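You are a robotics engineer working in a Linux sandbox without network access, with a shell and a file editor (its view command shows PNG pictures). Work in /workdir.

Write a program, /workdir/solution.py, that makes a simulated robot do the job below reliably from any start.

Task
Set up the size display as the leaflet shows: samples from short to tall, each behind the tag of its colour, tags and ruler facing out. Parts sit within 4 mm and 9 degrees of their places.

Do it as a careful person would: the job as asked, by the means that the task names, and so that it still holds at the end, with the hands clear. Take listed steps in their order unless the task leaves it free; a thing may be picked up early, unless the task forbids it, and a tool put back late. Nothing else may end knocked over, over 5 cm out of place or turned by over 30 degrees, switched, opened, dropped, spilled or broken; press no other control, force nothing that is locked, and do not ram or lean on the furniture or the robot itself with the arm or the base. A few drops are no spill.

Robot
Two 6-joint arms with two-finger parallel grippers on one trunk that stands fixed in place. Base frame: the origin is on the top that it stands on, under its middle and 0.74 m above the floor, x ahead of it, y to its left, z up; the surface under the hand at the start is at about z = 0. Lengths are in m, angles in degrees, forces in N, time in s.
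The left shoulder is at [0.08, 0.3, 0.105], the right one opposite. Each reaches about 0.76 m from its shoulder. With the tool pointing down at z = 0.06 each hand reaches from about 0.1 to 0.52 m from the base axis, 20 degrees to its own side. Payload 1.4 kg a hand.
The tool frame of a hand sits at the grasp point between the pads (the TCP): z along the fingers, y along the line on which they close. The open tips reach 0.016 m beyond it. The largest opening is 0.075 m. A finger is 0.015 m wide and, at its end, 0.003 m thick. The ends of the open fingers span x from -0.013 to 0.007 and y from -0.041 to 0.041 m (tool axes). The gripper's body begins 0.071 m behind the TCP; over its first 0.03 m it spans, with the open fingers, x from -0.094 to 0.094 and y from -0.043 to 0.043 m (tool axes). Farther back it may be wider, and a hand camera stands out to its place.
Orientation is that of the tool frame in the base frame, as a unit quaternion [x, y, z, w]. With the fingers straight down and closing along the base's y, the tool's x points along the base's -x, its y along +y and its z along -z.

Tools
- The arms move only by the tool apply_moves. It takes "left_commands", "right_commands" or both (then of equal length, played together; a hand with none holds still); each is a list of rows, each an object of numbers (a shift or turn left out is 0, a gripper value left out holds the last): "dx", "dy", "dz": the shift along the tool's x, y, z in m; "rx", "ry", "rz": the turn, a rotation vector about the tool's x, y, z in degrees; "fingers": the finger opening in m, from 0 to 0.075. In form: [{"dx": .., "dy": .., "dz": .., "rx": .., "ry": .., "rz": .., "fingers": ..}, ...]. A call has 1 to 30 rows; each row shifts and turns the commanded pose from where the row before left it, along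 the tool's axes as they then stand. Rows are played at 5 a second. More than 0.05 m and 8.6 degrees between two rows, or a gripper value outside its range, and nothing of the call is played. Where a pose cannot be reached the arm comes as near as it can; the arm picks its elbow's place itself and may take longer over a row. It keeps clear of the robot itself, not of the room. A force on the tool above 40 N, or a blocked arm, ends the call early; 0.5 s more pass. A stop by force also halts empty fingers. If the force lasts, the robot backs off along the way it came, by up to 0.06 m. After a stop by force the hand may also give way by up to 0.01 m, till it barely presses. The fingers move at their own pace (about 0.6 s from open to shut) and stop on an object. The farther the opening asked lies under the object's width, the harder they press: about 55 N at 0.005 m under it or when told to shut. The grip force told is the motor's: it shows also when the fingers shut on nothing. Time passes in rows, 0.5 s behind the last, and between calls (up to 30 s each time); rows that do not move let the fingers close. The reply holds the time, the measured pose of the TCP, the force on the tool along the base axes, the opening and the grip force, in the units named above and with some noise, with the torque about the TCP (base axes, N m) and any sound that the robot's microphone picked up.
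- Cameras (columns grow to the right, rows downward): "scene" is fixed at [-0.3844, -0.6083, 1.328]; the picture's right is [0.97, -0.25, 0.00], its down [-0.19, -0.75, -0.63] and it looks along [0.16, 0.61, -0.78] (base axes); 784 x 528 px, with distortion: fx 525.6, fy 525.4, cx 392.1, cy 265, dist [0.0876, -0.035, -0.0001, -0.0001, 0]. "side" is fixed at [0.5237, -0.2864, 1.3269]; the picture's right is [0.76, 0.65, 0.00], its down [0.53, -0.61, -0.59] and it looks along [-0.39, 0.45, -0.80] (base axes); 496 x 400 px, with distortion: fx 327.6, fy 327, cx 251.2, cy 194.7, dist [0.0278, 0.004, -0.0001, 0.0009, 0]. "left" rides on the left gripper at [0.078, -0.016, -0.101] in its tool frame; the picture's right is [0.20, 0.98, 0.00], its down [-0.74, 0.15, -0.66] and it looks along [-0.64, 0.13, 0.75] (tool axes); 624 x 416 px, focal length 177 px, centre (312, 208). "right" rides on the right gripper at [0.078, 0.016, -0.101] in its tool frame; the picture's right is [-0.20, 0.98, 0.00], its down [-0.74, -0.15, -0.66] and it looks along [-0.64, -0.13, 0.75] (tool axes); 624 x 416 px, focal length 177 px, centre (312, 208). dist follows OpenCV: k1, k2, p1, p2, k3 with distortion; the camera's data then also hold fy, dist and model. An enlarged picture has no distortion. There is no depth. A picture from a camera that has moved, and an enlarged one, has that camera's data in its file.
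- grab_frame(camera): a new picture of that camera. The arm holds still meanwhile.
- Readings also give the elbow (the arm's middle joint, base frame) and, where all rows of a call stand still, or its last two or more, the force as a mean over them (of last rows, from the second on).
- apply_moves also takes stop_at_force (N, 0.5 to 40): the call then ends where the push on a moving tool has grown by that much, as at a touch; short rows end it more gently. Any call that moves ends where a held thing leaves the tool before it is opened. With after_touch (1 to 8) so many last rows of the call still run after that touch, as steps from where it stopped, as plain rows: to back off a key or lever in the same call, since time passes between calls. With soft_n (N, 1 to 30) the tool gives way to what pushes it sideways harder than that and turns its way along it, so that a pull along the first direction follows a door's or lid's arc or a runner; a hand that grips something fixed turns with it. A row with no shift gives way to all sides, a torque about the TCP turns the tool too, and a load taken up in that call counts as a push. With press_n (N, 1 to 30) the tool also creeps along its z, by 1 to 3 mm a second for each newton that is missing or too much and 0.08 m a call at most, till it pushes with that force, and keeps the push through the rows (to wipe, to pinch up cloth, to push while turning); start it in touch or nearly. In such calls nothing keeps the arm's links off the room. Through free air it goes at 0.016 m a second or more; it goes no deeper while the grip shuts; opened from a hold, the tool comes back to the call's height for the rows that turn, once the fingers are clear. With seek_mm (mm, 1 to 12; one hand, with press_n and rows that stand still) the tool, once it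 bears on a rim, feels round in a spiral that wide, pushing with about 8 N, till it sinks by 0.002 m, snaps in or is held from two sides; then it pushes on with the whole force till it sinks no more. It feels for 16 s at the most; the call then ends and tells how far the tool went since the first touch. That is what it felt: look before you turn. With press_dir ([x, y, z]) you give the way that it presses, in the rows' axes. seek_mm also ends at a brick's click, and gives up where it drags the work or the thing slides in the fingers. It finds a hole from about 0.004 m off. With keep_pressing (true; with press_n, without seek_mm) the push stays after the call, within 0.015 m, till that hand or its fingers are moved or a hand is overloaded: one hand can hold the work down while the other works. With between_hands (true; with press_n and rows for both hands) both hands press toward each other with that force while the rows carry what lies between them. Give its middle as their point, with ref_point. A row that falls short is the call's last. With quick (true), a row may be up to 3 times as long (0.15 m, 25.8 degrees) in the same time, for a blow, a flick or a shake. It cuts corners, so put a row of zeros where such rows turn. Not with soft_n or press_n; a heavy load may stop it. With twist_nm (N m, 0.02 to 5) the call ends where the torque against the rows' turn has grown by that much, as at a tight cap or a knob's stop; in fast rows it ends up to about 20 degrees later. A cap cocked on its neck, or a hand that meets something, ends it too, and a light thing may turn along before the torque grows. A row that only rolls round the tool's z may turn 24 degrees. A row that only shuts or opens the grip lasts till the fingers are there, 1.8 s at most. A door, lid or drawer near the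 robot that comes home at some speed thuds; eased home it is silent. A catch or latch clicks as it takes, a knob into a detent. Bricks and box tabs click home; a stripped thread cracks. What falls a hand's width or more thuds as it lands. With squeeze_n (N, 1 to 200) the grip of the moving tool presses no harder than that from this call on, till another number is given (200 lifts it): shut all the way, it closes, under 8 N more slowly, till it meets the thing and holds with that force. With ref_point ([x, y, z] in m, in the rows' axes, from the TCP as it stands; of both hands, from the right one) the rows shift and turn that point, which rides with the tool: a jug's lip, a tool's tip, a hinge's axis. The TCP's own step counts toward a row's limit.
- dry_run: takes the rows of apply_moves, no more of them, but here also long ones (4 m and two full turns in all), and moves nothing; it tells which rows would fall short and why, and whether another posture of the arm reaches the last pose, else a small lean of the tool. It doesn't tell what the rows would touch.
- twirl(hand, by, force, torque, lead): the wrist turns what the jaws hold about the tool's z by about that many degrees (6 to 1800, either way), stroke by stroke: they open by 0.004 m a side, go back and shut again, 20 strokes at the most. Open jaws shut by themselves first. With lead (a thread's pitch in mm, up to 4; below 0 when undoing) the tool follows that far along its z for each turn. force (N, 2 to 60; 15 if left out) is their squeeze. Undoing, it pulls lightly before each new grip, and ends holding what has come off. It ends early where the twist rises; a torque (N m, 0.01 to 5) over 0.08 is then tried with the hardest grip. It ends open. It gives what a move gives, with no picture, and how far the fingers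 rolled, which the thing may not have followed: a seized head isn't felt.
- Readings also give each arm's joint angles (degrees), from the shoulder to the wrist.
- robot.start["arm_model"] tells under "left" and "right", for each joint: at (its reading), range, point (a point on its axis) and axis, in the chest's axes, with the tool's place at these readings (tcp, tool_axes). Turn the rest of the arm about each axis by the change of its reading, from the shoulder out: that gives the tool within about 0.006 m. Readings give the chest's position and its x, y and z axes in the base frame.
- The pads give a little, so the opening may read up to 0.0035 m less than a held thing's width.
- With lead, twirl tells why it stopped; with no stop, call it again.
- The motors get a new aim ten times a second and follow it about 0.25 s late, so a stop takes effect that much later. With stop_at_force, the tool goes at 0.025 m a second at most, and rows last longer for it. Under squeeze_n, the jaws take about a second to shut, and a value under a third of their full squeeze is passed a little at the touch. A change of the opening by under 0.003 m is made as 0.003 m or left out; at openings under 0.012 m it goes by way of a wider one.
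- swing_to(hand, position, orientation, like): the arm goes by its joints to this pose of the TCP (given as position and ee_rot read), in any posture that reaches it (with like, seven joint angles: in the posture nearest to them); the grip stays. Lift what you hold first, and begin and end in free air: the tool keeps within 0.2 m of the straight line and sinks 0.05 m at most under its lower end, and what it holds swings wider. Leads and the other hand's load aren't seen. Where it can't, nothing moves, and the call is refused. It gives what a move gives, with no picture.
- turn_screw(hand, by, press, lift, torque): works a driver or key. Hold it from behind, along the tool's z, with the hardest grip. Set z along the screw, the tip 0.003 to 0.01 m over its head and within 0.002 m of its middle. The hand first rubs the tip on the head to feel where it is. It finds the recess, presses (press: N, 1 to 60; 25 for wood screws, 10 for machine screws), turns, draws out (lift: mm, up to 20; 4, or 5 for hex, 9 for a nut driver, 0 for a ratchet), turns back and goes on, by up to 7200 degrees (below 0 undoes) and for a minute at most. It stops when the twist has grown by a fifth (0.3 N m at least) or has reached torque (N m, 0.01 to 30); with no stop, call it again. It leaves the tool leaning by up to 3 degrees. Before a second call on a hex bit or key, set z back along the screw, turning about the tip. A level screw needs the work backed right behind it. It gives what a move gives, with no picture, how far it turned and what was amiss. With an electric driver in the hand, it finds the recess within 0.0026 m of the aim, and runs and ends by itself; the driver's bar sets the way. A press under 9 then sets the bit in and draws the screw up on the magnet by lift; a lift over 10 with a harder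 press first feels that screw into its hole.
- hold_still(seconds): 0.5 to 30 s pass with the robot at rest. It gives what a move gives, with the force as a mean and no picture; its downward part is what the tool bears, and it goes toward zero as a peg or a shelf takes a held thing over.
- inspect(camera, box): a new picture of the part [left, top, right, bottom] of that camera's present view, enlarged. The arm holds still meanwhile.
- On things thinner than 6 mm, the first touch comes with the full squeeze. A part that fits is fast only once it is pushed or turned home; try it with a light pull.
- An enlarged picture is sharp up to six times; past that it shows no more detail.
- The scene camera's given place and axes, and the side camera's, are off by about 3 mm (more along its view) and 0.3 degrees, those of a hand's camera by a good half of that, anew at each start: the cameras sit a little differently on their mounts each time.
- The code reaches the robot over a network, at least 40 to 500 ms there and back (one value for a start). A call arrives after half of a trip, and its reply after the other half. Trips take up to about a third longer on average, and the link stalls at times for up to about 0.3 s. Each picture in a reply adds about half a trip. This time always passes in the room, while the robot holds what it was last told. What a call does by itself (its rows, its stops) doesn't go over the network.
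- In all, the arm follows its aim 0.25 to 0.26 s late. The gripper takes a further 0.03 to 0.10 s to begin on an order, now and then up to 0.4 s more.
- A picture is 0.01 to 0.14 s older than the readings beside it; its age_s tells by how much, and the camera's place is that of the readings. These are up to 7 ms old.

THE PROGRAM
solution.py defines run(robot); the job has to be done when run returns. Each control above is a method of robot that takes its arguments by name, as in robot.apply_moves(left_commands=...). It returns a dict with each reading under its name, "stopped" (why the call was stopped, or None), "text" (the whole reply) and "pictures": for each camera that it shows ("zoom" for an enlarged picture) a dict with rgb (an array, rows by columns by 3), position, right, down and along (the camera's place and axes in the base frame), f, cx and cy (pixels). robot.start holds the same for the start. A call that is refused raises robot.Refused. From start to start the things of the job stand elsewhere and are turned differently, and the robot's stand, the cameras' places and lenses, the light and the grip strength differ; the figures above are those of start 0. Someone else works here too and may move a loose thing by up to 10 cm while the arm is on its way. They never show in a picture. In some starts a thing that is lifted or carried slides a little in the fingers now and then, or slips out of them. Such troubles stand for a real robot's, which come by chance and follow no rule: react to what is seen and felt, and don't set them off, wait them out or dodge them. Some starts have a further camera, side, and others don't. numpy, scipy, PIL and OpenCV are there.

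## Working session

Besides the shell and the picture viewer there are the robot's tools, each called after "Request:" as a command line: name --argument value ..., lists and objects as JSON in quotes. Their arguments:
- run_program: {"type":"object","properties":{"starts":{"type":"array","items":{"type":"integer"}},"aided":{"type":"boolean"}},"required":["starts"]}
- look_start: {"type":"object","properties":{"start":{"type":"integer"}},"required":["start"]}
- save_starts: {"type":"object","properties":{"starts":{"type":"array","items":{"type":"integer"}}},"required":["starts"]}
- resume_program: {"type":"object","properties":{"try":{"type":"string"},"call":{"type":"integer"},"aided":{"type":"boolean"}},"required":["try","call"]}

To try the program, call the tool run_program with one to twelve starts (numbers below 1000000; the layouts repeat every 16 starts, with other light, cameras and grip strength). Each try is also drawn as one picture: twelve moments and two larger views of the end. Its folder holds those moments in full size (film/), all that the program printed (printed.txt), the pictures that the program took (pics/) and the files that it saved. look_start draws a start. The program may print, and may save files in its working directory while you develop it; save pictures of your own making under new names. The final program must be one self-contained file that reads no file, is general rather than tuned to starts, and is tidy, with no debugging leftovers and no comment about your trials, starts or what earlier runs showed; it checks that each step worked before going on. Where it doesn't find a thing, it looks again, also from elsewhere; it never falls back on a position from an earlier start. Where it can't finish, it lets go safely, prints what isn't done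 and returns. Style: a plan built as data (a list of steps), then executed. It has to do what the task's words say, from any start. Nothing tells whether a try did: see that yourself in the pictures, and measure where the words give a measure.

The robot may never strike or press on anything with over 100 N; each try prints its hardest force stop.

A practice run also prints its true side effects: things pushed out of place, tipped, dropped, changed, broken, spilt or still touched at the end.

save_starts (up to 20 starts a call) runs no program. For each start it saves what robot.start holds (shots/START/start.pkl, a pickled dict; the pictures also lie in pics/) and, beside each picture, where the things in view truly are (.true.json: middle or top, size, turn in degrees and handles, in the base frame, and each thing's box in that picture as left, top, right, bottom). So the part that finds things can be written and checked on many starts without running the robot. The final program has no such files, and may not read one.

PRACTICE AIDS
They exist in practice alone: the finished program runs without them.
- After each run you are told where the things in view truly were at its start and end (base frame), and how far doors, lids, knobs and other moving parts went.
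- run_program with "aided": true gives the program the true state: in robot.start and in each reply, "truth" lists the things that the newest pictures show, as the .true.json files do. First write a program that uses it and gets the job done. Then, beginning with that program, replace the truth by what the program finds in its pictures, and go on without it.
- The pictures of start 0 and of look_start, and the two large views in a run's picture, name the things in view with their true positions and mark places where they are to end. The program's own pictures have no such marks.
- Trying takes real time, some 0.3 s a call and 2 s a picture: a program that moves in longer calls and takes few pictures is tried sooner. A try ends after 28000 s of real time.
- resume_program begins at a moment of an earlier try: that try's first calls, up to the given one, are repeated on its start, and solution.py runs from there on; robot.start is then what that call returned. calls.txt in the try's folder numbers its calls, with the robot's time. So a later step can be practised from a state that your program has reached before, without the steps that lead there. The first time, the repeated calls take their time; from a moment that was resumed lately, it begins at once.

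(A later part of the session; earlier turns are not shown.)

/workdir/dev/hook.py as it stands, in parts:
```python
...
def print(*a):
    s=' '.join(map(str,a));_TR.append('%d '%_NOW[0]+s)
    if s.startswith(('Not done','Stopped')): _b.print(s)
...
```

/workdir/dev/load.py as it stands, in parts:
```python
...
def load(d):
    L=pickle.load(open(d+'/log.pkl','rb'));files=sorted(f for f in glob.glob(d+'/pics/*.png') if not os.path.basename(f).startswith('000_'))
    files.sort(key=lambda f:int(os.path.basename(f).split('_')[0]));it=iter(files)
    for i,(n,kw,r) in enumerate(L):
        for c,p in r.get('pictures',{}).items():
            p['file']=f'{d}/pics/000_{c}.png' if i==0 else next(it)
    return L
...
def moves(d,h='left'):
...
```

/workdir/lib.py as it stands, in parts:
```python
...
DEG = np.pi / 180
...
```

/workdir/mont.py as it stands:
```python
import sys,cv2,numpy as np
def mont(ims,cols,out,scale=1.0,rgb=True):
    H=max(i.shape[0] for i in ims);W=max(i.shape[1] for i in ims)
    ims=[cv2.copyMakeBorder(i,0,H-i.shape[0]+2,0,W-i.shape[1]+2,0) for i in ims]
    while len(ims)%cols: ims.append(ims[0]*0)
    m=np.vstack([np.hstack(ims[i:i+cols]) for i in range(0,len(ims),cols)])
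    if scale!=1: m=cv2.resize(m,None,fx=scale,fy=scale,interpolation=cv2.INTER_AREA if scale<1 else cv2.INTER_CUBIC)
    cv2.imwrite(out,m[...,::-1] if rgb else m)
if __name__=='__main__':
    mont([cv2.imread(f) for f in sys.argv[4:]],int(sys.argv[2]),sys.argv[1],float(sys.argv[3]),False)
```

```bash
cd /workdir; cat src/55_scene.py; cat dev/hook.py dev/load.py dev/t_heldb.py dev/t_heldv.py dev/t_hi.py dev/tb.py
```

```text
# ---------------------------------------------------------------- the scene

FOOTPRINTS = [Thing("arm's foot", Shape([Block(74, 204, 0, 12, DARK)]), shift(0.06, 0.3 * side)) for side in SIDES.values()]
FOOTPRINTS.append(Thing("mast's foot", Shape([Rod(62, 0, 70, DARK)]), np.eye(4)))
CLUTTER_CELL = 2 * CELL
BENCH = Thing("bench", None, np.eye(4))
SURE = 0.5      # the merit of a fit that needs no second look


@dataclass
class Seat:
    """Where a part's foot is to rest, in the frame of a holder, and how deep that lies."""
    holder: Thing
    local: np.ndarray
    depth: float

    @property
    def pose(self):
        return self.holder.pose @ self.local

    def has(self, part):
        off = inv(self.pose) @ part.pose
        askew = np.abs(np.angle(np.exp(1j * heading(off) * part.shape.turns))) / max(part.shape.turns, 1)
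        return norm(off[:2, 3]) < 3.5 * MM and abs(off[Z, 3]) < 3 * MM and max(lean(off), askew) < 7 * DEG


class Scene:
    """Where the things of the job are, and how far each point is from everything else on the bench."""

    def __init__(self, arms, views, board):
        self.arms = arms
        self.board = Thing("display board", BOARD, board)
        self.things = [self.board]
        self.doubts = []      # parts that were only glimpsed
        self.wide = [view for view in views if view.f < 200]
        self.things += find_leaflets(self.wide, self.things)
        self.find_rack(views)
        self.find_tray(views)
        for name, shape in [*SAMPLES.items(), ("plinth", PLINTH)]:
            self.find_parts(name, shape, views, [np.eye(4)])
        self.map_clutter()

    def others(self, *things):
        return [thing for thing in self.things if thing not in things]

    def like(self, shape):
        return [thing for thing in self.things if thing.shape is shape]

    def holder_of(self, part):
        """What a part stands in, if anything."""
        foot = part.pose[:3, 3] + UP * 3 * MM
        holders = [thing for thing in self.others(part) if part.shape.holds and thing.distance(foot) < 0]
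        return max(holders, key=lambda thing: thing.pose[Z, 3], default=None)

    def depth_of(self, part):
        holder = self.holder_of(part)
        return holder.pose[Z, 3] + holder.shape.height - part.pose[Z, 3] if holder else 0.0

    def with_contents(self, holder):
        inside = [thing for thing in self.others(holder) if self.holder_of(thing) is holder]
        return [holder] + [thing for inner in inside for thing in self.with_contents(inner)]

    def move(self, holder, pose):
        """Give a thing a new pose, along with whatever stands in it."""
        change = pose @ inv(holder.pose)
        for thing in self.with_contents(holder):
            thing.pose = change @ thing.pose

    def find_rack(self, views):
        """The rack, with the ruler and the tags in it."""
        def likeness(shape, pose):
            x, y, z = np.meshgrid(np.linspace(-13, 13, 5), [-3, 0, 3], np.linspace(0.55, 0.98, 6) * shape.height / MM)
            return votes(views, apply(pose, np.stack([x, y, z], -1).reshape(-1, 3) * MM), shape.colour).mean()

        lit = BROWN | RED | PURPLE | YELLOW | ORANGE | TEAL | BLUE
        top = GRID + UP * RACK.height
        image = np.minimum(votes(views, top, lit), 3 * ndimage.uniform_filter(votes(views, top, BROWN), 7))
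        pose = best_oblong(image, RACK)
        pose = max(pose, pose @ turn(Z, np.pi), key=lambda end: likeness(RULER, end @ RACK_SEATS[0]))
        things = [Thing("tag rack", RACK, pose), Thing("ruler", RULER, pose @ RACK_SEATS[0])]
        for _ in range(3):
            scores = np.array([[likeness(shape, pose @ seat) for seat in RACK_SEATS[1:]] for shape in TAGS.values()])
            things[2:] = [Thing(f"{name}'s tag", shape, things[0].pose @ RACK_SEATS[1 + k])
                          for (name, shape), k in zip(TAGS.items(), linear_sum_assignment(-scores)[1])]
            seen = settle(Group(things), views, pose, self.things, yaw=2 * DEG)
            print("  rack", scores.max(1).round(2), round(seen.support, 2), seen.count, untwist(inv(pose) @ seen.pose) / U)  # dbg
            pose = seen.pose
        if seen.support > 0.3:
            self.things += things
            self.move(things[0], pose)

    def free(self, *ignore):
        """The cells of GRID on which no known thing stands."""
        return np.min([thing.distance(GRID + UP * 0.005) for thing in self.others(*ignore) + FOOTPRINTS], axis=0) > 5 * MM

    def find_tray(self, views):
        near = self.free() & (norm(GRID - self.board.pose[:3, 3]) < 0.38)
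        tray = settle(TRAY, views, best_oblong(votes(views, GRID + UP * TRAY.height, BROWN) * near, TRAY), self.things, yaw=2 * DEG)
        print("  tray", round(tray.support, 2))  # dbg
        if tray.support > 0.4:
            self.things.append(Thing("tray", TRAY, tray.pose))

    def missing(self, shape):
        return (len(PLACES) if shape is PLINTH else 1) - len(self.like(shape))

    def find_parts(self, name, shape, views, ways):
        """Search the bench and the tray for the missing parts of this shape, resting in one of these ways."""
        near = np.min([norm(GRID - arm.foot[:3, 3]) for arm in self.arms], axis=0) < 0.7
        fits = [seen for rest in ways for seen in search(shape, views, rest, self.things, self.free() & near, 2 * self.missing(shape) + 3)]
        for tray in self.like(TRAY) if shape is not PLINTH else ():
            fits += search(shape, views, shift(z=5 * MM), self.others(tray), tray.distance(GRID + UP * 0.01) < 0, 1)
        fits.sort(key=merit, reverse=True)
        print("  ", name, [round(merit(f), 2) for f in fits])  # dbg
        for seen in fits:
            sure = self.missing(shape) and merit(seen) > SURE
            (self.things if sure else self.doubts).append(Thing(name, shape, seen.pose))

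    def map_clutter(self):
        """Whatever else stands about: space counts as taken up to where rays to the bare bench pass."""
        ground = GRID[::2, ::2]
        known = np.min([thing.distance(ground + UP * 0.005) for thing in self.things + FOOTPRINTS], axis=0) < 14 * MM
        backdrop = np.full(known.shape, WOOD)
        for leaflet in self.like(LEAFLET):
            local = apply(inv(leaflet.pose @ inv(LEAFLET_LEAN)), ground)
            known |= (np.abs(local[..., X]) < 0.225) & (local[..., Y] > -0.02) & (local[..., Y] < 0.2)
            backdrop[(np.abs(local[..., X]) < 0.225) & (np.abs(local[..., Y]) < 0.08)] |= PRINT
        self.taken = np.zeros(ground.shape[:2] + (50,), bool)
        column = ~known & (ground[..., X] > -0.03)
        for level in range(27):
            agree, asked = tally(self.wide, ground[column] + UP * level * CLUTTER_CELL, backdrop[column])
            column[column] = agree < np.clip(0.2 * asked, 0.9, 1.9)
            self.taken[..., level] = column
        self.keep_clutter(True)

    def keep_clutter(self, cells):
        self.taken &= ndimage.binary_opening(self.taken[..., 0] & cells, np.ones((2, 2)))[..., None]
        self.clutter = (ndimage.distance_transform_edt(~self.taken) - 0.5).astype(np.float32) * CLUTTER_CELL

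    def clutter_distance(self, points):
        cells = np.moveaxis((points - GRID[0, 0]) / CLUTTER_CELL, -1, 0)
        return ndimage.map_coordinates(self.clutter, cells, order=1, mode="nearest")

    def open_spots(self, count=4):
        """Seats on the bare bench, with much room round them and within easy reach."""
        ground = GRID[::2, ::2].reshape(-1, 3)
        room = np.min([thing.distance(ground + UP * 0.01) for thing in self.things] + [self.clutter_distance(ground)], axis=0)
        reach = np.min([np.abs(norm((ground - arm.foot[:3, 3])[:, :2]) - 0.3) for arm in self.arms], axis=0)
        worth = np.minimum(room, 0.07) - 0.2 * reach - 0.05 * norm(ground - self.board.pose[:3, 3]) - (ground[:, X] < 0.12)
        seats = []
        for _ in range(count):
            best = ground[worth.argmax()]
            seats.append(Seat(BENCH, shift(*best), 0.0))
            worth[norm(ground - best) < 0.1] = -np.inf
        return seats

    def watch(self, view, carried=()):
        """Notice if the bare bench or board shows where a thing should stand."""
        for thing in self.things:
            if thing.shape.turns != 1 and norm(thing.pose[:3, 3] - view.camera[:3, 3]) < 0.45:
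                points = apply(thing.pose, thing.shape.skin[thing.shape.skin[:, Z] > self.depth_of(thing)])
                shown = view.shows(points) * ~view.hidden(points, self.others(thing) + list(carried))
                if np.mean(shown & (WOOD | GREEN) > 0) > 0.65 and np.mean(shown & thing.shape.colour > 0) < 0.04:
                    raise Lost(thing)

    def find_again(self, thing, views, radius):
        """Search these views for a thing within the radius of where it was; tells whether it is there."""
        group = self.with_contents(thing)
        others = self.others(*group)
        near = norm(GRID - thing.pose[:3, 3] * [1, 1, 0]) < radius
        if thing.shape.holds:
            fits = [seen for rest in rests(thing.shape) for seen in search(thing.shape, views, rest, others, near & self.free(*group), 3)]
            fits.append(settle(thing.shape, views, thing.pose, others))
        else:
            colours = reduce(int.__or__, [member.shape.colour for member in group])
            near = norm(GRID - thing.pose[:3, 3] * [1, 1, 0]) < radius + thing.shape.radius
            pose = best_oblong(votes(views, GRID + UP * thing.shape.height, colours) * (near & self.free(*group)), thing.shape)
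            fits = [settle(Group(group), views, way, others, yaw=2 * DEG) for way in (pose, pose @ turn(Z, np.pi), thing.pose)]
        seen = max(fits, key=merit)
        print("  again", thing.name, [round(merit(f), 2) for f in fits], untwist(inv(thing.pose) @ seen.pose) / U)  # dbg
        if merit(seen) < SURE:
            return False
        self.move(thing, seen.pose)
        if thing not in self.things:
            self.things.append(thing)
        self.keep_clutter(thing.distance(GRID[::2, ::2] + UP * 0.005) > 14 * MM)
        return True
import pickle as _pickle, traceback as _tb, builtins as _b, sys as _sys
_TR=[];_NOW=[0]
def print(*a):
    s=' '.join(map(str,a));_TR.append('%d '%_NOW[0]+s)
    if s.startswith(('Not done','Stopped')): _b.print(s)
class _Logger:
    def __init__(s, robot):
        s.r, s.start, s.Refused, s.log = robot, robot.start, robot.Refused, []
        s.keep('start', {}, robot.start)
    def keep(s, name, kw, reply):
        r = {k: v for k, v in reply.items() if k != 'text' or name in ('dry_run',) or kw.get('press_n') or reply.get('stopped')}
        r['pictures'] = {c: {k: v for k, v in p.items() if k != 'rgb'} for c, p in reply.get('pictures', {}).items()}
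        s.log.append((name, kw, r));_NOW[0]=len(s.log)-1
    def __getattr__(s, name):
        def call(**kw):
            try: reply = getattr(s.r, name)(**kw)
            except s.Refused as e:
                s.log.append((name, kw, dict(refused=str(e)))); raise
            s.keep(name, kw, reply); return reply
        return call
_fit=fit;NOTES=[];_FITS=[]
def _nm(shape): return ([k for k,s in ALLSHAPES.items() if s is shape]+[None])[0]
def fit(shape,views,pose,spread,things=(),reach=.008,slack=0.0,lenient=False):
    f=_fit(shape,views,pose,spread,things,reach,slack,lenient)
    who=_sys._getframe(1).f_code.co_name
    if len(views)==1 and who not in('calibrate','settle','<genexpr>','find_board'):
        v=views[0];nm=[(_nm(m.shape),m.pose) for m in shape.members] if isinstance(shape,Group) else _nm(shape)
        if nm: _FITS.append(dict(call=_NOW[0],who=who,shape=nm,start=pose,pose=f.pose,spread=spread,reach=reach,lenient=lenient,support=f.support,count=f.count,hand=v.arm.hand,q=v.q,pull=v.pull,width=v.width,error=v.arm.error.copy(),gains=v.arm.gains,
            things=[(_nm(t.shape),t.pose) for t in things if _nm(t.shape)]))
    return f
ALLSHAPES=dict(board=BOARD,rack=RACK,tray=TRAY,leaflet=LEAFLET,plinth=PLINTH,ruler=RULER,**SAMPLES,**{k+' tag':s for k,s in TAGS.items()})
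_run = run
def run(robot):
    np.set_printoptions(precision=1,suppress=True,linewidth=170)
    L = _Logger(robot)
    try: _run(L)
    except Exception: print(_tb.format_exc()[-1500:]);_b.print(_tb.format_exc()[-200:])
    finally:
        _pickle.dump(L.log, open('log.pkl', 'wb')); _pickle.dump(NOTES, open('notes.pkl', 'wb')); _pickle.dump(_FITS, open('fits.pkl', 'wb')); open('trace.txt','w').write('\n'.join(_TR)+'\n')
        _b.print('troubles',sum('TROUBLE' in t for t in _TR))
import copy as _copy
_recover=Worker.recover;_choose=Worker.choose
def _snap(w,tag):
    S=w.scene;ld=w.load
    NOTES.append(dict(call=_NOW[0],tag=tag,things=[(_nm(t.shape),t.pose.copy(),t.berth) for t in S.things],taken=np.packbits(S.taken),arm=w.arm.hand,
        arms=[dict(error=a.error,read=a.read,aim=a.aim,width=a.width,opening=a.opening,barred=list(a.barred),gains=a.gains) for a in w.arms],
        load=ld and (_nm(ld.part.shape),ld.grip.tool.copy(),ld.grip.width,_nm(ld.seat.holder.shape),ld.seat.local,ld.seat.depth)))
def _rec(w,t): _snap(w,str(t));return _recover(w,t)
def _cho(w,*a):
    m=_choose(w,*a)
    if m is None or not NOTES: _snap(w,'choose')
    return m
Worker.recover=_rec;Worker.choose=_cho
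import sys,glob,pickle,os; sys.path.insert(0,'/workdir')
from lib import *
from mont import mont
np.set_printoptions(precision=3,suppress=True,linewidth=170)
def load(d):
    L=pickle.load(open(d+'/log.pkl','rb'));files=sorted(f for f in glob.glob(d+'/pics/*.png') if not os.path.basename(f).startswith('000_'))
    files.sort(key=lambda f:int(os.path.basename(f).split('_')[0]));it=iter(files)
    for i,(n,kw,r) in enumerate(L):
        for c,p in r.get('pictures',{}).items():
            p['file']=f'{d}/pics/000_{c}.png' if i==0 else next(it)
    return L
def rgb(p): return cv2.imread(p['file'])[...,::-1].copy()
def sdir(n): return glob.glob(f'/workdir/runs/01[01]_start{32+n}')[0]
def truth_of(L):
    out=[]
    for n,kw,r in L:
        for t in r.get('truth',[]) or []:
            if not any(o['name']==t['name'] and norm(np.subtract(o['centre'],t['centre']))<.01 for o in out): out.append(t)
    return out
def views_of(d):
    L=load(d)
    class R: start=L[0][2]
    arms={h:Arm(R,h) for h in SIDES};V=[];cmd={h:links(a.read)[-1] for h,a in arms.items()}
    for n,kw,r in L[1:]:
        if n=='apply_moves':
            for h,a in arms.items():
                for row in kw.get(h+'_commands',[]): cmd[h]=cmd[h]@rowT(row)
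                a.note(r);a.aim=joints_for(cmd[h])
        elif n in('grab_frame','inspect'):
            p=list(r['pictures'].values())[0];v=View(arms[kw['camera']],dict(p,rgb=rgb(p)));v.file=p['file'];V.append(v)
    for a in arms.values():
        W=[v.rgb for v in V if v.arm is a and v.f<200]
        if W: a.gains=whiteness(W)
    return arms,V,truth_of(L)
def draw(v,things,im=None,k=1):
    im=cv2.resize(v.rgb,None,fx=k,fy=k,interpolation=cv2.INTER_CUBIC) if im is None else im
    for t in things:
        P=apply(t.pose,t.shape.edges(apply(inv(t.pose),v.camera[:3,3]))[0]);h=v.hidden(P,[o for o in things if o is not t])
        for p,hh in zip(v.project(P),h):
            if v.inside(p): cv2.circle(im,tuple(((p*k-.5)*16).astype(int)),12,(255,0,255) if not hh else (0,200,255),-1,cv2.LINE_AA,4)
    return im
ORDER=['pill capsule','monocular','penlight','key light','match case']
def scene(n):
    arms,V,T=views_of(sdir(n));E,B=pickle.load(open(f'/workdir/tmp/cal{n}.pkl','rb'))
    for h,a in arms.items(): a.error=E[h]
    for v in V: v.locate()
    tb=[t for t in T if t['name']=='display board'][0];G=B@inv(standing(*tb['centre'][:2],tb['yaw']*DEG))
    P=lambda t:G@standing(*t['centre'][:2],t['yaw']*DEG,t['foot_top_z'][0])
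    th=[Thing('board',BOARD,B)];ru=[t for t in T if t['name']=='short ruler'][0];th.append(Thing('ruler',RULER,P(ru)))
    tags=sorted([t for t in T if t['name']=='size tag'],key=lambda t:-t['centre'][1])
    R=P(tags[0]);R=R@shift(.135-norm(np.subtract(tags[0]['centre'],ru['centre'])[:2]),0,-.012)
    for k,x in zip(ORDER,PLACES): th.append(Thing(k+' tag',TAGS[k],R@shift(x*MM,0,.012)))
    th.append(Thing('rack',RACK,R))
    for t in T:
        if t['name']=='plinth': th.append(Thing('plinth',PLINTH,P(t)))
        if t['name'] in SAMPLES: th.append(Thing(t['name'],SAMPLES[t['name']],P(t)))
    return arms,V,th
def crop(v,shape,pose,things=(),size=240,slack=3):
    eye=v.camera[:3,3];P=apply(pose,shape.edges(apply(inv(pose),eye))[0]);uv=v.project(P);keep=v.inside(uv,4);keep[keep]=~v.hidden(P[keep],things)
    off,_=v.find_edges(shape,pose,slack,things);c=v.project(apply(pose,shape.corners));c=c[v.inside(c,-100)] if v.inside(c,-100).any() else c
    m=(c.max(0)+c.min(0))/2;k=size/(np.ptp(c,axis=0).max()*1.25+12);A=np.array([[k,0,size/2-k*(m[0]-.5)-.5],[0,k,size/2-k*(m[1]-.5)-.5]])
    im=cv2.warpAffine(v.rgb,A,(size,size),flags=cv2.INTER_CUBIC);im=(255*(im/255)**.7).astype(np.uint8)
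    for p,o in zip(uv[keep],off): cv2.circle(im,tuple((((p-m)*k+size/2-.5)*16).astype(int)),18,(255,0,0) if np.isnan(o) else (0,255,0) if abs(o)<1.3 else (255,255,0),-1,cv2.LINE_AA,4)
    return im
def fake_scene(n):
    arms,V,th=scene(n);S=Scene.__new__(Scene);S.arms=list(arms.values());S.board=th[0];S.things=list(th)
    S.things+=[Thing('leaflet',LEAFLET,p,8*MM) for p in pickle.load(open(f'/workdir/tmp/leaf{n}.pkl','rb'))]
    pen=[t for t in th if t.name=='penlight'][0]
    W=[v for v in V if v.f<200]
    tray=settle(TRAY,V,best_oblong(votes(V,GRID+UP*.02,BROWN)*(norm(GRID-pen.pose[:3,3])<.16)*(th[[t.name for t in th].index('rack')].distance(GRID)>.005),TRAY),S.things,yaw=2*DEG);S.things.append(Thing('tray',TRAY,tray.pose))
    S.wide=W;S.map_clutter();return S,V
def moves(d,h='left'):
    L=load(d)
    class R: start=L[0][2]
    a=Arm(R,h);cmd=links(a.read)[-1];out=[]
    for i,(nm,kw,r) in enumerate(L):
        if nm=='apply_moves' and h+'_commands' in kw and 'refused' not in r:
            A=[joints_for(cmd)]
            for row in kw[h+'_commands']: cmd=cmd@rowT(row);A.append(joints_for(cmd))
            q0=a.read;a.note(r);out.append(dict(i=i,aims=np.array(A),q0=q0,q=a.read,kw=kw,r=r))
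            if r['stopped'] or any('out of reach' in k for k in r): cmd=links(a.read)[-1]
    return out
ALLSHAPES=dict(board=BOARD,rack=RACK,tray=TRAY,leaflet=LEAFLET,plinth=PLINTH,ruler=RULER,**SAMPLES,**{k+' tag':s for k,s in TAGS.items()})
def fits(d):
    L=load(d);F=pickle.load(open(d+'/fits.pkl','rb'))
    class R: start=L[0][2]
    for f in F:
        def mk(f=f):
            a=Arm(R,f['hand']);a.error=f['error'];a.gains=f['gains'];a.read=f['q'];a.aim=f['q']+f['pull'];a.width=f['width']
            k=f['call']
            while not L[k][2].get('pictures'): k-=1
            p=list(L[k][2]['pictures'].values())[0];return View(a,dict(p,rgb=rgb(p))),(ALLSHAPES[f['shape']] if isinstance(f['shape'],str) else Group([Thing(n,ALLSHAPES[n],P) for n,P in f['shape']])),[Thing(n,ALLSHAPES[n],P) for n,P in f['things']]
        f['make']=mk
    return F
def show_fit(f,pose=None,k=1):
    v,shape,things=f['make']();pose=f['pose'] if pose is None else pose;eye=v.camera[:3,3];P=apply(pose,shape.edges(apply(inv(pose),eye))[0]);uv=v.project(P);keep=v.inside(uv,4);keep[keep]=~v.hidden(P[keep],things)
    off,_=v.find_edges(shape,pose,4,things,f.get("lenient",False));im=(255*(cv2.resize(v.rgb,None,fx=k,fy=k)/255)**.7).astype(np.uint8)
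    for p,o in zip(uv[keep],off): cv2.circle(im,tuple(((p*k-.5)*16).astype(int)),28,(255,0,0) if np.isnan(o) else (0,255,0) if abs(o)<1.3 else (255,255,0),-1,cv2.LINE_AA,4)
    cv2.putText(im,'%d %s %.2f %d'%(f['call'],f['shape'] if isinstance(f['shape'],str) else f['shape'][0][0],f['support'],f['count']),(5,20),0,.7,(255,0,255),2);return im
def rowT(row): return twist([round(row.get(k,0),n)*u for k,u,n in zip(("dx","dy","dz","rx","ry","rz"),(1,1,1,DEG,DEG,DEG),(4,4,4,2,2,2))])
def notes(d): return pickle.load(open(d+'/notes.pkl','rb'))
def worker_of(d,note,L=None):
    L=L or load(d)
    class R: start=L[0][2]
    w=Worker(R)
    for a,s in zip(w.arms,note['arms']): a.__dict__.update(_c.deepcopy(s));a.command=links(a.aim)[-1]
    S=Scene.__new__(Scene);S.arms=w.arms;S.things=[Thing(n,ALLSHAPES[n],P.copy(),b) for n,P,b in note['things']];S.board=S.things[0];S.doubts=[]
    sh=GRID[::2,::2].shape[:2]+(50,);S.taken=np.unpackbits(note['taken'])[:np.prod(sh)].reshape(sh)>0;S.keep_clutter(True)
    w.scene=S;w.arm=w.arms[note['arm']=='right']
    if note['load']:
        n,tool,width,h,local,depth=note['load'];w.load=Load(Thing(n,ALLSHAPES[n]),Grip(w.arm,tool,width),Seat(S.like(ALLSHAPES[h])[0] if h else BENCH,local,depth));w.in_hand()
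    return w
import copy as _c
from load import *
import time,collections
D=pickle.load(open('/workdir/tmp/held.pkl','rb'))
L0=load('/workdir/runs/020_start107')
class R: start=L0[0][2]
def mk(e):
    a=Arm(R,e['hand']);a.error=e['error'];a.gains=e['gains'];a.read=e['q'];a.aim=e['q']+e['pull'];a.width=e['width']
    return View(a,e['pic']),ALLSHAPES[e['name']],[Thing(n,ALLSHAPES[n],P) for n,P in e['things']]
if __name__=='__main__':
  G=collections.defaultdict(list)
  for e in D:
    v,sh,th=mk(e);mid=[0,0,sh.height/2]
    tr=apply(inv(v.tool),e['true']);a=apply(inv(v.tool)@e['start'],mid)-tr;p=apply(e['planned'],mid)-tr if e['planned'] is not None else a*np.nan
    G['tag' if 'tag' in e['name'] else e['name']].append(np.r_[a,p]/MM)
    if norm(a)>.0035: print(e['run'],e['call'],e['name'],(a/MM).round(1),(p/MM).round(1))
  for k,g in G.items(): g=np.array(g);print(k,len(g),'est mean',np.mean(g[:,:3],0).round(1),'sd',g[:,:3].std(0).round(1),'planned mean',np.nanmean(g[:,3:],0).round(1),'sd',np.nanstd(g[:,3:],0).round(1))
from t_heldb import *
T=[]
for name in SAMPLES:
    E=[e for e in D if e['name']==name and e['planned'] is not None];runs=list(dict.fromkeys(e['run'] for e in E));row=[]
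    for r in [runs[k] for k in map(int,sys.argv[1:])]:
        e=[e for e in E if e['run']==r][1];v,sh,th=mk(e);P=v.tool@e['planned'];P[:3,3]+=e['true']-apply(P,[0,0,sh.height/2])
        im=crop(v,sh,P,th,480);row.append(im[:,100:380].copy());cv2.putText(row[-1],r[5:],(5,20),0,.7,(255,0,255),2)
    T.append(np.vstack(row))
cv2.imwrite('/workdir/tmp/a.png',np.hstack(T)[...,::-1])
from load import *
d='/workdir/runs/'+sys.argv[1];a,b=int(sys.argv[2]),int(sys.argv[3])
for m in moves(d):
    if a<=m['i']<=b: print(m['i'],len(m['aims'])-1,'aim step',((m['aims'][-1]-m['aims'][0])/DEG).round(2),'moved',((m['q']-m['q0'])/DEG).round(2),'lead',((m['aims'][-1]-m['q'])/DEG).round(2))
print((m['q']/DEG).round())
import sys,re
# tb.py run... : troubles per step
for d in sys.argv[1:]:
    out=[];step=''
    for l in open('/workdir/runs/%s/trace.txt'%d):
        if 'STEP' in l: step=l.split('STEP')[1].strip();new=True
        elif 'TROUBLE' in l:
            t=l.split('TROUBLE')[1].strip().replace('the ','').replace(' is not where it was',' LOST')
            if out and out[-1][1]==t and not new: out[-1][2]+=1
            else: out.append([('['+step+'] ' if new else '')+l.split()[0],t,1])
            new=False
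    print(d,'; '.join('%s %s%s'%(a,t,' x%d'%n if n>1 else '') for a,t,n in out)[:1100])
```

```bash
cd /workdir/dev; export OMP_NUM_THREADS=1; cp -r ../src ../tmp/src_ctx7; python3 tb.py 020_start99; grep -n "STEP match case" ../runs/020_start99/trace.txt | head -2; awk '/STEP match case/{f=1} f{print; n++} n>40{exit}' ../runs/020_start99/trace.txt | cut -c1-200; python3 t_hi.py 020_start99 640 660
```

```text
020_start99 [plinth 1] 237 plinth LOST; [plinth 5] 430 left hand did not get to its place; [key light] 482 left hand did not get to its place x2; [pill capsule] 577 left hand did not get to its place x2; [match case] 652 left hand did not get to its place x10; [monocular] 938 left hand did not get to its place x10; [penlight] 1207 left hand did not get to its place x10; [match case] 1454 left hand did not get to its place x4
227:621 STEP match case
523:1423 STEP match case
621 STEP match case
621   take match case [231.3 108.5  -0.1] left 0.81 8 29 True
626    see match case 0.85 57 [ 1.2  0.2 -2.3  0.  -0.2  0. ] 0
630    land [ 1.3 -0.6  0.1 -0.6  0.4  0.1]
631    width 27.599999999999998 28.799999999999997
634    held 1.0 42 [-0.2  0.1 -1.  -0.2 -0.1  0.1]
634   entry 0.07 [-7.8 -7.8  0. ] [ 12.7 -12.7   0. ] in tool [-0.7  0.7  0.1]
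639    see display board 0.92 340 [ 0.8 -0.   0.5  0.1  0.   0.5] 0
640    held 0.93 39 [ 1.1 -0.4 -0.7  0.2  0.8 -0. ]
640    see display board 0.88 277 [-0.   0.1 -0.   0.2 -0.1 -0. ] 0
643    held 0.98 42 [ 0.1 -0.1 -0.1 -0.1 -0.1  0. ]
643    see display board 0.87 264 [ 0.1  0.1  0.2  0.1 -0.  -0.1] 0
652   TROUBLE the left hand did not get to its place
654   entry 0.07 [-7.8 -7.8  0. ] [ 12.7 -12.7   0. ] in tool [-0.7  0.7  0.1]
656    see display board 0.92 332 [-0.1 -0.1  0.  -0.2  0.1  0.2] 0
657    held 0.98 43 [-0.2  0.   0.2 -0.   0.1  0. ]
657    see display board 0.9 288 [-0.3 -0.2 -0.3 -0.   0.  -0.1] 0
660    held 0.98 42 [-0.  -0.  -0.1  0.   0.1 -0. ]
660    see display board 0.87 264 [ 0.3  0.3  0.4  0.2 -0.1  0. ] 0
669   TROUBLE the left hand did not get to its place
671   entry 0.07 [-7.8 -7.8  0. ] [ 12.7 -12.7   0. ] in tool [-0.7  0.7  0.1]
673    see display board 0.93 334 [ 0.  -0.5  0.3 -0.2  0.   0. ] 0
674    held 0.95 41 [ 0.1 -0.  -0.1 -0.   0.   0. ]
674    see display board 0.88 277 [-0.1  0.  -0.1  0.  -0.  -0. ] 0
676    held 0.95 42 [ 0.2  0.1 -0.1  0.1 -0.2 -0. ]
676    see display board 0.87 264 [ 0.  -0.  -0.1  0.1  0.  -0. ] 0
685   TROUBLE the left hand did not get to its place
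692    held 0.95 41 [ 0.7  0.1 -0.3 -0.  -0.3  0. ]
699    see match case 0.88 60 [-0.8  2.3 -2.2 -0.  -0.2 -0. ] 0
699   take match case [262.5 502.7  -2.2] left 0.82 8 29 True
703    see match case 0.71 44 [-1.1  0.6  0.9  0.2 -0.1 -0. ] 0
709    land [ 0.   0.2 -0.3 -0.1 -0.2 -0.1]
710    width 27.599999999999998 28.799999999999997
713    held 0.98 42 [ 1.2  0.  -0.3  0.2 -0.3 -0. ]
713   entry 0.07 [ -0. -11.   0.] [18. -0.  0.] in tool [-0.5  0.9  0.1]
718    see display board 0.95 296 [-2.   0.1 -0.7 -0.1  0.  -0.4] 0
719    held 0.98 42 [ 0.2 -0.2 -0.1  0.  -0.  -0. ]
719    see display board 0.91 250 [-0.3 -0.3 -0.3 -0.   0.1 -0.1] 0
722    held 0.95 41 [ 0.2  0.  -0.2  0.1 -0.2 -0. ]
722    see display board 0.92 238 [ 0.4 -0.3 -0.  -0.1 -0.1  0.1] 0
731   TROUBLE the left hand did not get to its place
642 6 aim step [ 0.14 -0.84  3.53 -3.8  -0.5   0.37] moved [ 0.35 -0.05  2.36 -2.37 -0.85 -0.34] lead [ 1.7  -0.88  1.71 -1.9  -1.6  -1.17]
644 4 aim step [ 0.37 -0.27  1.43 -1.5  -0.81 -0.77] moved [ 0.26 -0.31  1.32 -1.44 -0.46 -0.36] lead [ 1.81 -0.84  1.81 -1.96 -1.95 -1.58]
645 4 aim step [ 0.    0.01 -0.01  0.01 -0.    0.  ] moved [-0.08 -0.08  0.37 -0.41  0.03  0.18] lead [ 1.89 -0.75  1.43 -1.54 -1.98 -1.75]
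646 4 aim step [ 0.02  1.16  0.01 -0.01 -0.01 -0.02] moved [-0.08 -0.03  0.48 -0.24 -0.31 -0.32] lead [ 1.99  0.44  0.96 -1.31 -1.68 -1.45]
647 4 aim step [-0.01  0.11 -1.72  1.84  0.    0.01] moved [ 0.19  0.48 -0.91  0.65 -0.03 -0.08] lead [ 1.79  0.07  0.14 -0.11 -1.65 -1.36]
648 4 aim step [ 0.   -0.7   0.72 -0.77 -0.    0.  ] moved [ 0.11 -0.13  0.13  0.11 -0.1  -0.01] lead [ 1.69 -0.5   0.73 -0.99 -1.55 -1.35]
649 4 aim step [-0.01 -0.21  0.4  -0.63  0.01  0.01] moved [-0.04  0.02 -0.02  0.01 -0.02 -0.06] lead [ 1.72 -0.73  1.15 -1.63 -1.52 -1.28]
650 4 aim step [ 0.   -0.2   0.38 -0.45 -0.01 -0.01] moved [ 0.02 -0.53  0.39 -0.45 -0.01 -0.12] lead [ 1.7  -0.4   1.14 -1.63 -1.52 -1.17]
651 4 aim step [-0.01  0.98  0.01  0.    0.01  0.01] moved [ 0.08  0.4   0.08 -0.21 -0.16  0.02] lead [ 1.61  0.19  1.06 -1.42 -1.35 -1.18]
652 4 aim step [ 0.   -0.57 -1.52 -0.   -0.01 -0.01] moved [-0.24  0.22 -1.09 -0.02  0.08 -0.06] lead [ 1.85 -0.61  0.63 -1.4  -1.43 -1.12]
654 4 aim step [-1.59  1.13 -2.7   3.39  0.88  0.65] moved [-1.23  0.35 -2.4   2.44  0.41  0.43] lead [ 1.49  0.17  0.34 -0.45 -0.96 -0.9 ]
655 4 aim step [ 1.2  -0.99 -0.95  1.89 -0.03  0.05] moved [ 0.77 -0.06 -1.04  1.9   0.31  0.23] lead [ 1.92 -0.77  0.43 -0.45 -1.31 -1.08]
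659 6 aim step [ 0.19 -0.51  4.05 -3.81 -0.24 -0.05] moved [ 0.27 -0.01  2.51 -2.28 -0.02  0.03] lead [ 1.83 -1.27  1.97 -1.98 -1.53 -1.16]
[  1. -22. 118.  61.  11.  50.]
```

```bash
cd /workdir/dev; export OMP_NUM_THREADS=1; cat > t_hi2.py <<'E'
from load import *
d='/workdir/runs/'+sys.argv[1]
M=moves(d)
A=np.array([(m['aims'][-1]-m['q'])/DEG for m in M]);I=[m['i'] for m in M]
for k in range(0,min(len(M),int(sys.argv[2])),12): print(I[k],A[k:k+12].mean(0).round(2),A[k:k+12].std(0).round(2))
E
python3 t_hi2.py 020_start99 400; grep -n "" ../runs/020_start99/trace.txt | sed -n 20,50p | cut -c1-160
```

```text
2 [ 0.23 -0.05  0.06 -0.07 -0.03 -0.16] [0.42 0.33 0.43 0.41 0.35 0.42]
53 [-0.1  -0.09 -0.1   0.03  0.05  0.11] [0.33 0.31 0.41 0.43 0.45 0.43]
173 [ 0.09 -0.02  0.26 -0.34 -0.01 -0.05] [0.31 0.43 0.29 0.56 0.46 0.37]
226 [ 0.24 -0.04  0.2   0.12 -0.   -0.15] [0.26 0.48 0.45 0.71 0.42 0.38]
255 [-0.05  0.16 -0.07 -0.33 -0.1  -0.01] [0.27 0.5  0.38 0.62 0.55 0.21]
275 [ 0.02 -0.08  0.23 -0.28  0.01  0.05] [0.21 0.54 0.5  0.96 0.79 0.33]
302 [ 0.06 -0.03  0.09  0.2   0.21  0.  ] [0.32 0.4  0.42 1.06 0.85 0.25]
320 [ 0.01 -0.12  0.25 -0.59 -0.26 -0.18] [0.29 0.45 0.48 0.46 0.31 0.28]
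343 [-0.11  0.16  0.26  0.03  0.24  0.32] [0.37 0.59 0.47 1.08 0.66 0.36]
364 [ 0.54 -0.54  1.44 -1.96 -0.64 -0.37] [1.14 0.56 0.32 0.48 0.96 1.12]
383 [ 1.    0.31  0.37 -0.82 -0.68 -0.52] [0.27 0.63 0.44 1.1  1.29 0.47]
403 [ 0.73  0.8   0.31 -1.45 -1.25 -0.06] [0.15 0.61 0.61 0.66 0.38 0.27]
422 [ 1.18  0.3   0.7  -1.9  -1.35 -0.89] [0.15 0.44 0.47 0.4  0.33 0.2 ]
439 [ 1.18  0.51  0.75 -1.35 -0.83 -0.95] [0.17 0.36 0.38 1.29 1.08 0.21]
454 [ 0.44 -0.94  1.64 -1.49 -0.49 -0.5 ] [0.44 1.16 1.19 0.88 1.09 0.38]
474 [ 0.2  -2.33  2.45 -1.96  0.25 -0.36] [0.18 0.84 0.52 0.25 0.27 0.24]
491 [ 0.1  -2.09  2.5  -1.83  0.28  0.13] [0.15 0.81 0.25 0.3  0.31 0.3 ]
509 [ 0.39 -2.09  2.19 -1.76 -0.07 -0.24] [0.23 0.75 0.34 0.34 0.3  0.32]
527 [ 0.87 -1.21  1.76 -1.41 -1.22 -0.89] [0.14 0.91 0.37 1.14 0.59 0.23]
543 [ 0.76 -0.8   1.14 -1.24 -0.58 -0.66] [0.4  0.32 0.52 0.59 0.55 0.52]
569 [ 1.7  -0.79  1.44 -1.48 -1.72 -1.56] [0.13 0.14 0.33 0.35 0.24 0.19]
585 [ 1.56 -0.62  1.15 -1.01 -1.48 -1.32] [0.23 0.23 0.49 0.61 0.34 0.37]
602 [ 1.51 -0.41  1.28 -0.65 -0.96 -1.13] [0.23 0.32 0.24 1.36 0.95 0.32]
616 [ 0.79 -0.78  1.35 -1.33 -0.61 -0.73] [0.43 0.45 0.58 0.74 0.62 0.47]
638 [ 1.76 -0.33  0.97 -1.24 -1.59 -1.35] [0.13 0.44 0.5  0.57 0.27 0.27]
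655 [ 1.87 -0.85  1.67 -1.78 -1.76 -1.53] [0.25 0.4  0.56 0.6  0.31 0.31]
672 [ 1.6  -0.51  1.   -1.15 -1.51 -1.23] [0.07 0.33 0.52 0.63 0.13 0.1 ]
689 [ 0.69  0.96  0.41 -1.04 -0.89 -0.49] [0.2  0.66 0.42 0.36 0.45 0.36]
712 [ 1.53 -0.55  1.24 -1.4  -1.51 -1.43] [0.36 0.33 0.57 0.46 0.26 0.35]
731 [ 1.57 -0.59  1.3  -1.47 -1.43 -1.21] [0.17 0.36 0.42 0.48 0.16 0.14]
748 [ 1.7  -0.51  1.2  -1.36 -1.57 -1.44] [0.14 0.31 0.54 0.68 0.25 0.24]
765 [ 0.9   0.66  0.7  -1.59 -1.   -0.74] [0.46 0.67 0.44 0.58 0.4  0.43]
789 [ 1.22  0.17  1.05 -1.44 -1.32 -1.14] [0.46 0.67 0.51 0.47 0.49 0.44]
808 [ 1.65 -0.25  1.01 -1.29 -1.53 -1.38] [0.16 0.32 0.43 0.53 0.22 0.17]
20:188   tray 0.78
21:188    key light [0.74, 0.0]
22:188    pill capsule [0.76, 0.41, 0.39, 0.28, 0.23]
23:188    match case [0.93, 0.26, 0.25, 0.2, 0.17]
24:188    monocular [0.6, 0.32, 0.09, 0.09, 0.03]
25:188    penlight [0.77, 0.3, 0.23, 0.19, 0.12, 0.11]
26:188    plinth [0.82, 0.74, 0.56, 0.51, 0.43, 0.32, 0.32, 0.29, 0.28, 0.27, 0.22, 0.19, 0.14]
27:221   leaflet [438.5 223.7] -91 0.68 339
28:221   leaflet [ 428.9 -486.6] -90 0.63 330
29:221   leaflet [ 337.4 1043.5] -92 0.32 167
30:221   rack [0.7 0.5 0.4 0.7 0.5] 0.58 824 [-1.3 -0.7  0.2 -0.   0.   1. ]
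31:221   rack [0.8 0.4 0.5 0.6 0.5] 0.58 824 [ 0.1 -0.   0.1 -0.   0.   0. ]
32:221   rack [0.8 0.4 0.5 0.6 0.5] 0.58 825 [ 0.  -0.   0.1 -0.   0.   0. ]
33:221   tray 0.78
34:221    key light [0.77]
35:221    pill capsule [0.76, 0.41, 0.4, 0.31, 0.25]
36:221    match case [0.92, 0.26, 0.26, 0.19, 0.18]
37:221    monocular [0.62, 0.27, 0.1, 0.06, 0.05]
38:221    penlight [0.7, 0.27, 0.22, 0.2, 0.17, 0.12]
39:221    plinth [0.82, 0.77, 0.55, 0.54, 0.46, 0.36, 0.33, 0.29, 0.28, 0.28, 0.23, 0.2, 0.19]
40:231   again plinth [0.72, 0.44, 0.72] [1.  0.7 0.7 0.  0.  1. ]
41:231 STEP plinth 1
42:231   take plinth [135.3 509.2   0.6] left 1.53 8 36 True
43:237   TROUBLE the plinth is not where it was
44:247   again plinth [0.14, 0.05, 0.0, 0.27, 0.07, 0.03, 0.0] [22.2 29.3 16.4 64.6 76.1 76.5]
45:250   again plinth [0.57, 0.04, 0.01, 0.31, 0.08, 0.01, 0.03] [36.1 33.7 -0.  -0.   0.  -1.6]
46:250   take plinth [150.1 556.3   0.6] left 1.53 8 36 True
47:254    see plinth 0.81 73 [-0.5  2.1 -0.3 -0.1  0.   0.6] 0
48:258    land [-0.9 -1.   0.2  0.2 -0.1 -0.1]
49:259    width 35.0 36.0
50:262    held 0.88 61 [ 0.1 -0.1  0.1  0.  -0.3 -0.1]
```

```bash
cd /workdir/dev; export OMP_NUM_THREADS=1; python3 t_hi.py 020_start99 350 385; awk '$1>=340 && $1<=385' ../runs/020_start99/trace.txt | cut -c1-170; python3 - <<'E'
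from load import *
L=pickle.load(open('/workdir/runs/020_start99/log.pkl','rb'))
base=set(L[340][2])|set(L[341][2])|set(L[342][2])|set(L[343][2])
for i in range(345,386):
    n,kw,r=L[i]
    ex={k:str(v)[:200] for k,v in r.items() if k not in base}
    if ex or r.get('stopped'): print(i,n,ex,r.get('stopped'))
E
```

```text
350 1 aim step [0. 0. 0. 0. 0. 0.] moved [-0.06  0.1  -0.11  0.11 -0.    0.06] lead [ 0.05  0.13 -0.01 -0.12 -0.2   0.04]
352 8 aim step [ 7.13 -3.1  -5.54  7.38  0.93 -7.47] moved [ 6.83 -2.28 -4.96  6.63  0.5  -7.13] lead [ 0.35 -0.7  -0.59  0.63  0.24 -0.3 ]
355 30 aim step [-94.62 -12.2    7.97   7.57  -4.39  92.68] moved [-93.4  -13.45   6.69   8.16  -4.6   91.5 ] lead [-0.87  0.55  0.68  0.04  0.45  0.88]
357 14 aim step [-13.65  -2.64   9.47  -4.77  -7.95  27.87] moved [-14.34  -2.05   9.98  -4.13  -7.2   28.24] lead [-0.19 -0.04  0.17 -0.6  -0.3   0.51]
360 5 aim step [-1.45 -1.26  2.66 -1.32  0.92 -1.02] moved [-1.37 -1.09  2.17 -0.97  0.2  -0.53] lead [-0.27 -0.2   0.66 -0.95  0.42  0.02]
362 9 aim step [-3.88 -2.86  7.01 -4.45 -1.53  4.77] moved [-3.9  -2.61  7.15 -4.65 -0.8   4.5 ] lead [-0.25 -0.45  0.52 -0.75 -0.31  0.29]
363 4 aim step [-0.61 -0.43  0.91 -0.75  0.86  0.42] moved [-0.11 -0.05  0.19 -0.13  0.1   0.01] lead [-0.75 -0.82  1.24 -1.36  0.45  0.71]
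364 4 aim step [-0.35 -0.38  0.62 -0.6   0.12  0.42] moved [-0.02  0.09 -0.03  0.04 -0.    0.02] lead [-1.08 -1.29  1.89 -1.99  0.57  1.11]
365 4 aim step [-0.   -0.01  0.   -0.09  0.12  0.4 ] moved [ 0.01 -0.15  0.23 -0.19  0.   -0.01] lead [-1.09 -1.16  1.66 -1.9   0.69  1.52]
366 1 aim step [0. 0. 0. 0. 0. 0.] moved [-0.06 -0.6   0.16 -0.16  0.1   0.56] lead [-1.03 -0.56  1.5  -1.73  0.6   0.96]
368 6 aim step [ 1.36 -1.15 -4.94  6.68 -0.04 -1.5 ] moved [ 1.38 -0.63 -4.2   5.55  0.02 -1.78] lead [-1.06 -1.08  0.76 -0.6   0.54  1.24]
371 30 aim step [ 80.9    6.08 -22.78   4.44   4.36 -52.19] moved [ 78.58   6.   -23.56   5.75   4.99 -49.58] lead [ 1.27 -1.    1.54 -1.91 -0.09 -1.37]
373 24 aim step [ 42.71   8.61   5.68 -14.64  -3.18 -81.33] moved [ 42.71   7.36   5.57 -14.34  -1.91 -81.61] lead [ 1.26  0.25  1.64 -2.21 -1.36 -1.1 ]
376 6 aim step [ 0.45  0.56  2.12 -2.79 -0.75 -0.23] moved [ 0.27  0.4   2.57 -2.98 -0.38 -0.07] lead [ 1.44  0.4   1.19 -2.03 -1.73 -1.25]
378 4 aim step [ 0.64 -0.9   1.57 -1.95 -1.08 -0.74] moved [ 0.7  -0.04  1.24 -1.6  -1.31 -0.9 ] lead [ 1.39 -0.46  1.52 -2.37 -1.49 -1.09]
379 4 aim step [-0.01 -0.07  0.07 -0.    0.    0.01] moved [ 0.    0.07 -0.08  0.11 -0.   -0.  ] lead [ 1.38 -0.59  1.66 -2.48 -1.49 -1.09]
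380 4 aim step [-0.   -0.14  0.   -0.   -0.   -0.  ] moved [ 0.02  0.   -0.    0.   -0.   -0.02] lead [ 1.35 -0.74  1.67 -2.49 -1.49 -1.06]
381 4 aim step [-0.   -0.14  0.   -0.   -0.   -0.  ] moved [-0.07 -0.33  0.32 -0.4  -0.18  0.17] lead [ 1.42 -0.56  1.35 -2.09 -1.32 -1.23]
382 4 aim step [-0.01  1.1  -0.    0.    0.    0.01] moved [ 0.18  0.23  0.42 -0.35 -0.22 -0.18] lead [ 1.23  0.31  0.93 -1.74 -1.09 -1.04]
383 4 aim step [ 0.01 -0.73 -1.62  0.01  1.75 -0.02] moved [ 0.14 -0.05 -0.56  0.01  1.11 -0.14] lead [ 1.11 -0.37 -0.13 -1.75 -0.44 -0.92]
384 4 aim step [ 0.    2.61  0.52 -0.26  0.    0.01] moved [-0.11  1.9  -0.04 -0.36  0.3   0.01] lead [ 1.22  0.34  0.44 -1.65 -0.74 -0.92]
385 4 aim step [-0.01  0.26  0.02  2.7   2.69  0.  ] moved [ 0.04  0.2  -0.    0.71  1.1   0.06] lead [ 1.17  0.4   0.46  0.34  0.86 -0.98]
[  1. -22. 118.  61.  11.  50.]
340    held 0.81 56 [-0.1  0.   0.1  0.1  0.2 -0. ]
340    see display board 0.98 118 [ 1.2  0.3  0.1  0.2 -0.1  0.3] 0
341      over [-4.2  4.5  1.3] [9.4 8.7 0.1] [ 0.1  0.1  0.8 -1.2 -0.3 -0.4]
342      dip  [-2.9  4.8 -6.2] [9.5 7.8 0.1] [ 0.1  0.9  0.  -0.7 -0.1 -0.3]
343      wall [-1.1  1.4 -5.6] [ 8.3  7.1 -0.2] [ 0.2  0.8  0.2  0.6  0.6 -0. ]
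344      push [ 0.8  0.6 -7.1] [ 8.2  6.4 -0.2] [0.3 0.4 0.5 1.7 1.5 0.2]
346      up   [ 2.2  0.2 -9.2] [-0.  -0.4 -0.2] [ 0.1  1.  -0.2  2.3  1.2  0.8]
348      home [ 0.6  0.2 -9.6] [ 0.2 -0.3  0. ] [ 0.1  1.   0.  -1.1 -0.9  0.6]
353    see display board 0.75 147 [-0.   1.   0.1 -0.2  0.  -0.3] 0
353    see plinth 0.96 71 [ 0.5  0.1 -1.  -0.1 -0.7  0. ] 0
353 STEP plinth 4
353   take plinth [-25.5 227.2  -0.1] left 2.27 8 36 True
359    see plinth 0.83 75 [ 1.   1.3  0.7  0.2  0.1 -1.5] 0
365    land [-0.9  0.2 -1.8  0.   0.3 -0.1]
366    width 35.3 36.0
369    held 0.7 48 [-0.9 -0.2  0.3 -0.  -0.2  0.5]
369    held 0.73 51 [-0.2 -0.1 -0.1  0.  -1.4  0.5]
369    held 0.59 41 [-0.7 -0.1  0.8  0.  -1.1  0.3]
369    held 0.74 51 [-0.2 -0.1 -0.1  0.  -1.3  0.5]
369    held 0.38 18 [ -0.3  -0.1   1.6  -0.  -36.6   0.4]
369    held 0.54 35 [-9.4 -0.1 -0.3 -0.1 27.2  0.3]
369   entry 0.17 [-18.  18.   0.] [-9. -9.  0.] in tool [-0.7  0.7 -0.1]
374    see display board 0.99 192 [-0.  -1.  -0.3 -0.1 -0.   0.1] 0
375    held 0.8 55 [-0.5  0.   0.   0.1  0.9  0.1]
375    held 0.83 58 [ 1.   0.  -0.6  0.  -1.5  0.1]
375    held 0.52 36 [ 1.   0.  -0.7 -0.1 -2.7  0.2]
375    held 0.84 59 [ 1.   0.  -0.7  0.  -1.5  0. ]
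375    held 0.47 22 [  1.5   0.1   2.6  -0.  -39.7  -0.4]
375    held 0.64 43 [-4.3  0.1  2.  -0.   7.6 -0.1]
375    see display board 0.99 109 [ 0.  -0.2 -0.4 -0.1 -0.2  0.1] 0
377    held 0.8 55 [-0.2  0.2  0.2  0.2  0.2  0.1]
377    held 0.84 58 [ 1.3  0.  -0.4  0.  -2.4  0.2]
377    held 0.72 50 [ 1.2  0.1 -0.2  0.1 -3.1  0.1]
377    held 0.84 59 [ 1.3  0.  -0.4  0.1 -2.3  0.2]
377    held 0.43 20 [  0.8   0.    3.8  -0.  -38.3  -0.2]
377    held 0.58 38 [-5.8  0.1  2.5  0.  11.   0.1]
377    see display board 1.0 118 [ 0.2 -0.2 -0.2 -0.1 -0.1  0.1] 0
383      over [ 4.6 -3.9  3. ] [-8.2 -8.7 -0.6] [ 1.1 -0.4 -0.1 -1.8 -0.4 -0.9]
384      dip  [ 4.1 -3.4 -4.4] [-8.3 -7.2 -0.6] [ 1.2  0.3  0.5 -1.7 -0.7 -0.9]
385      wall [-0.2 -0.4 -4.6] [-7.4 -6.1 -0.3] [ 1.2  0.4  0.5  0.3  0.9 -1. ]
345 dry_run {'text': 'every row is in reach', 'every row is in reach': ''} None
347 dry_run {'text': 'every row is in reach', 'every row is in reach': ''} None
350 apply_moves {'left_mean force': '[-0.26, -0.09, -0.42]', 'right_mean force': '[0.2, 0.09, -0.35]'} None
351 dry_run {'text': 'every row is in reach', 'every row is in reach': ''} None
353 inspect {'3.15 times; it has an f, cx and cy of its own': ''} None
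354 dry_run {'text': 'every row is in reach', 'every row is in reach': ''} None
356 dry_run {'text': 'every row is in reach', 'every row is in reach': ''} None
358 grab_frame {'taken': ''} None
359 inspect {'3.06 times; it has an f, cx and cy of its own': ''} None
361 dry_run {'text': 'every row is in reach', 'every row is in reach': ''} None
366 apply_moves {'left_mean force': '[0.0, -0.68, 1.64]', 'right_mean force': '[-0.14, -0.04, 0.0]'} None
367 dry_run {'text': 'every row is in reach', 'every row is in reach': ''} None
369 inspect {'4.00 times; it has an f, cx and cy of its own': ''} None
370 dry_run {'text': 'every row is in reach', 'every row is in reach': ''} None
372 dry_run {'text': 'every row is in reach', 'every row is in reach': ''} None
374 grab_frame {'taken': ''} None
375 inspect {'2.60 times; it has an f, cx and cy of its own': ''} None
377 inspect {'2.54 times; it has an f, cx and cy of its own': ''} None
```

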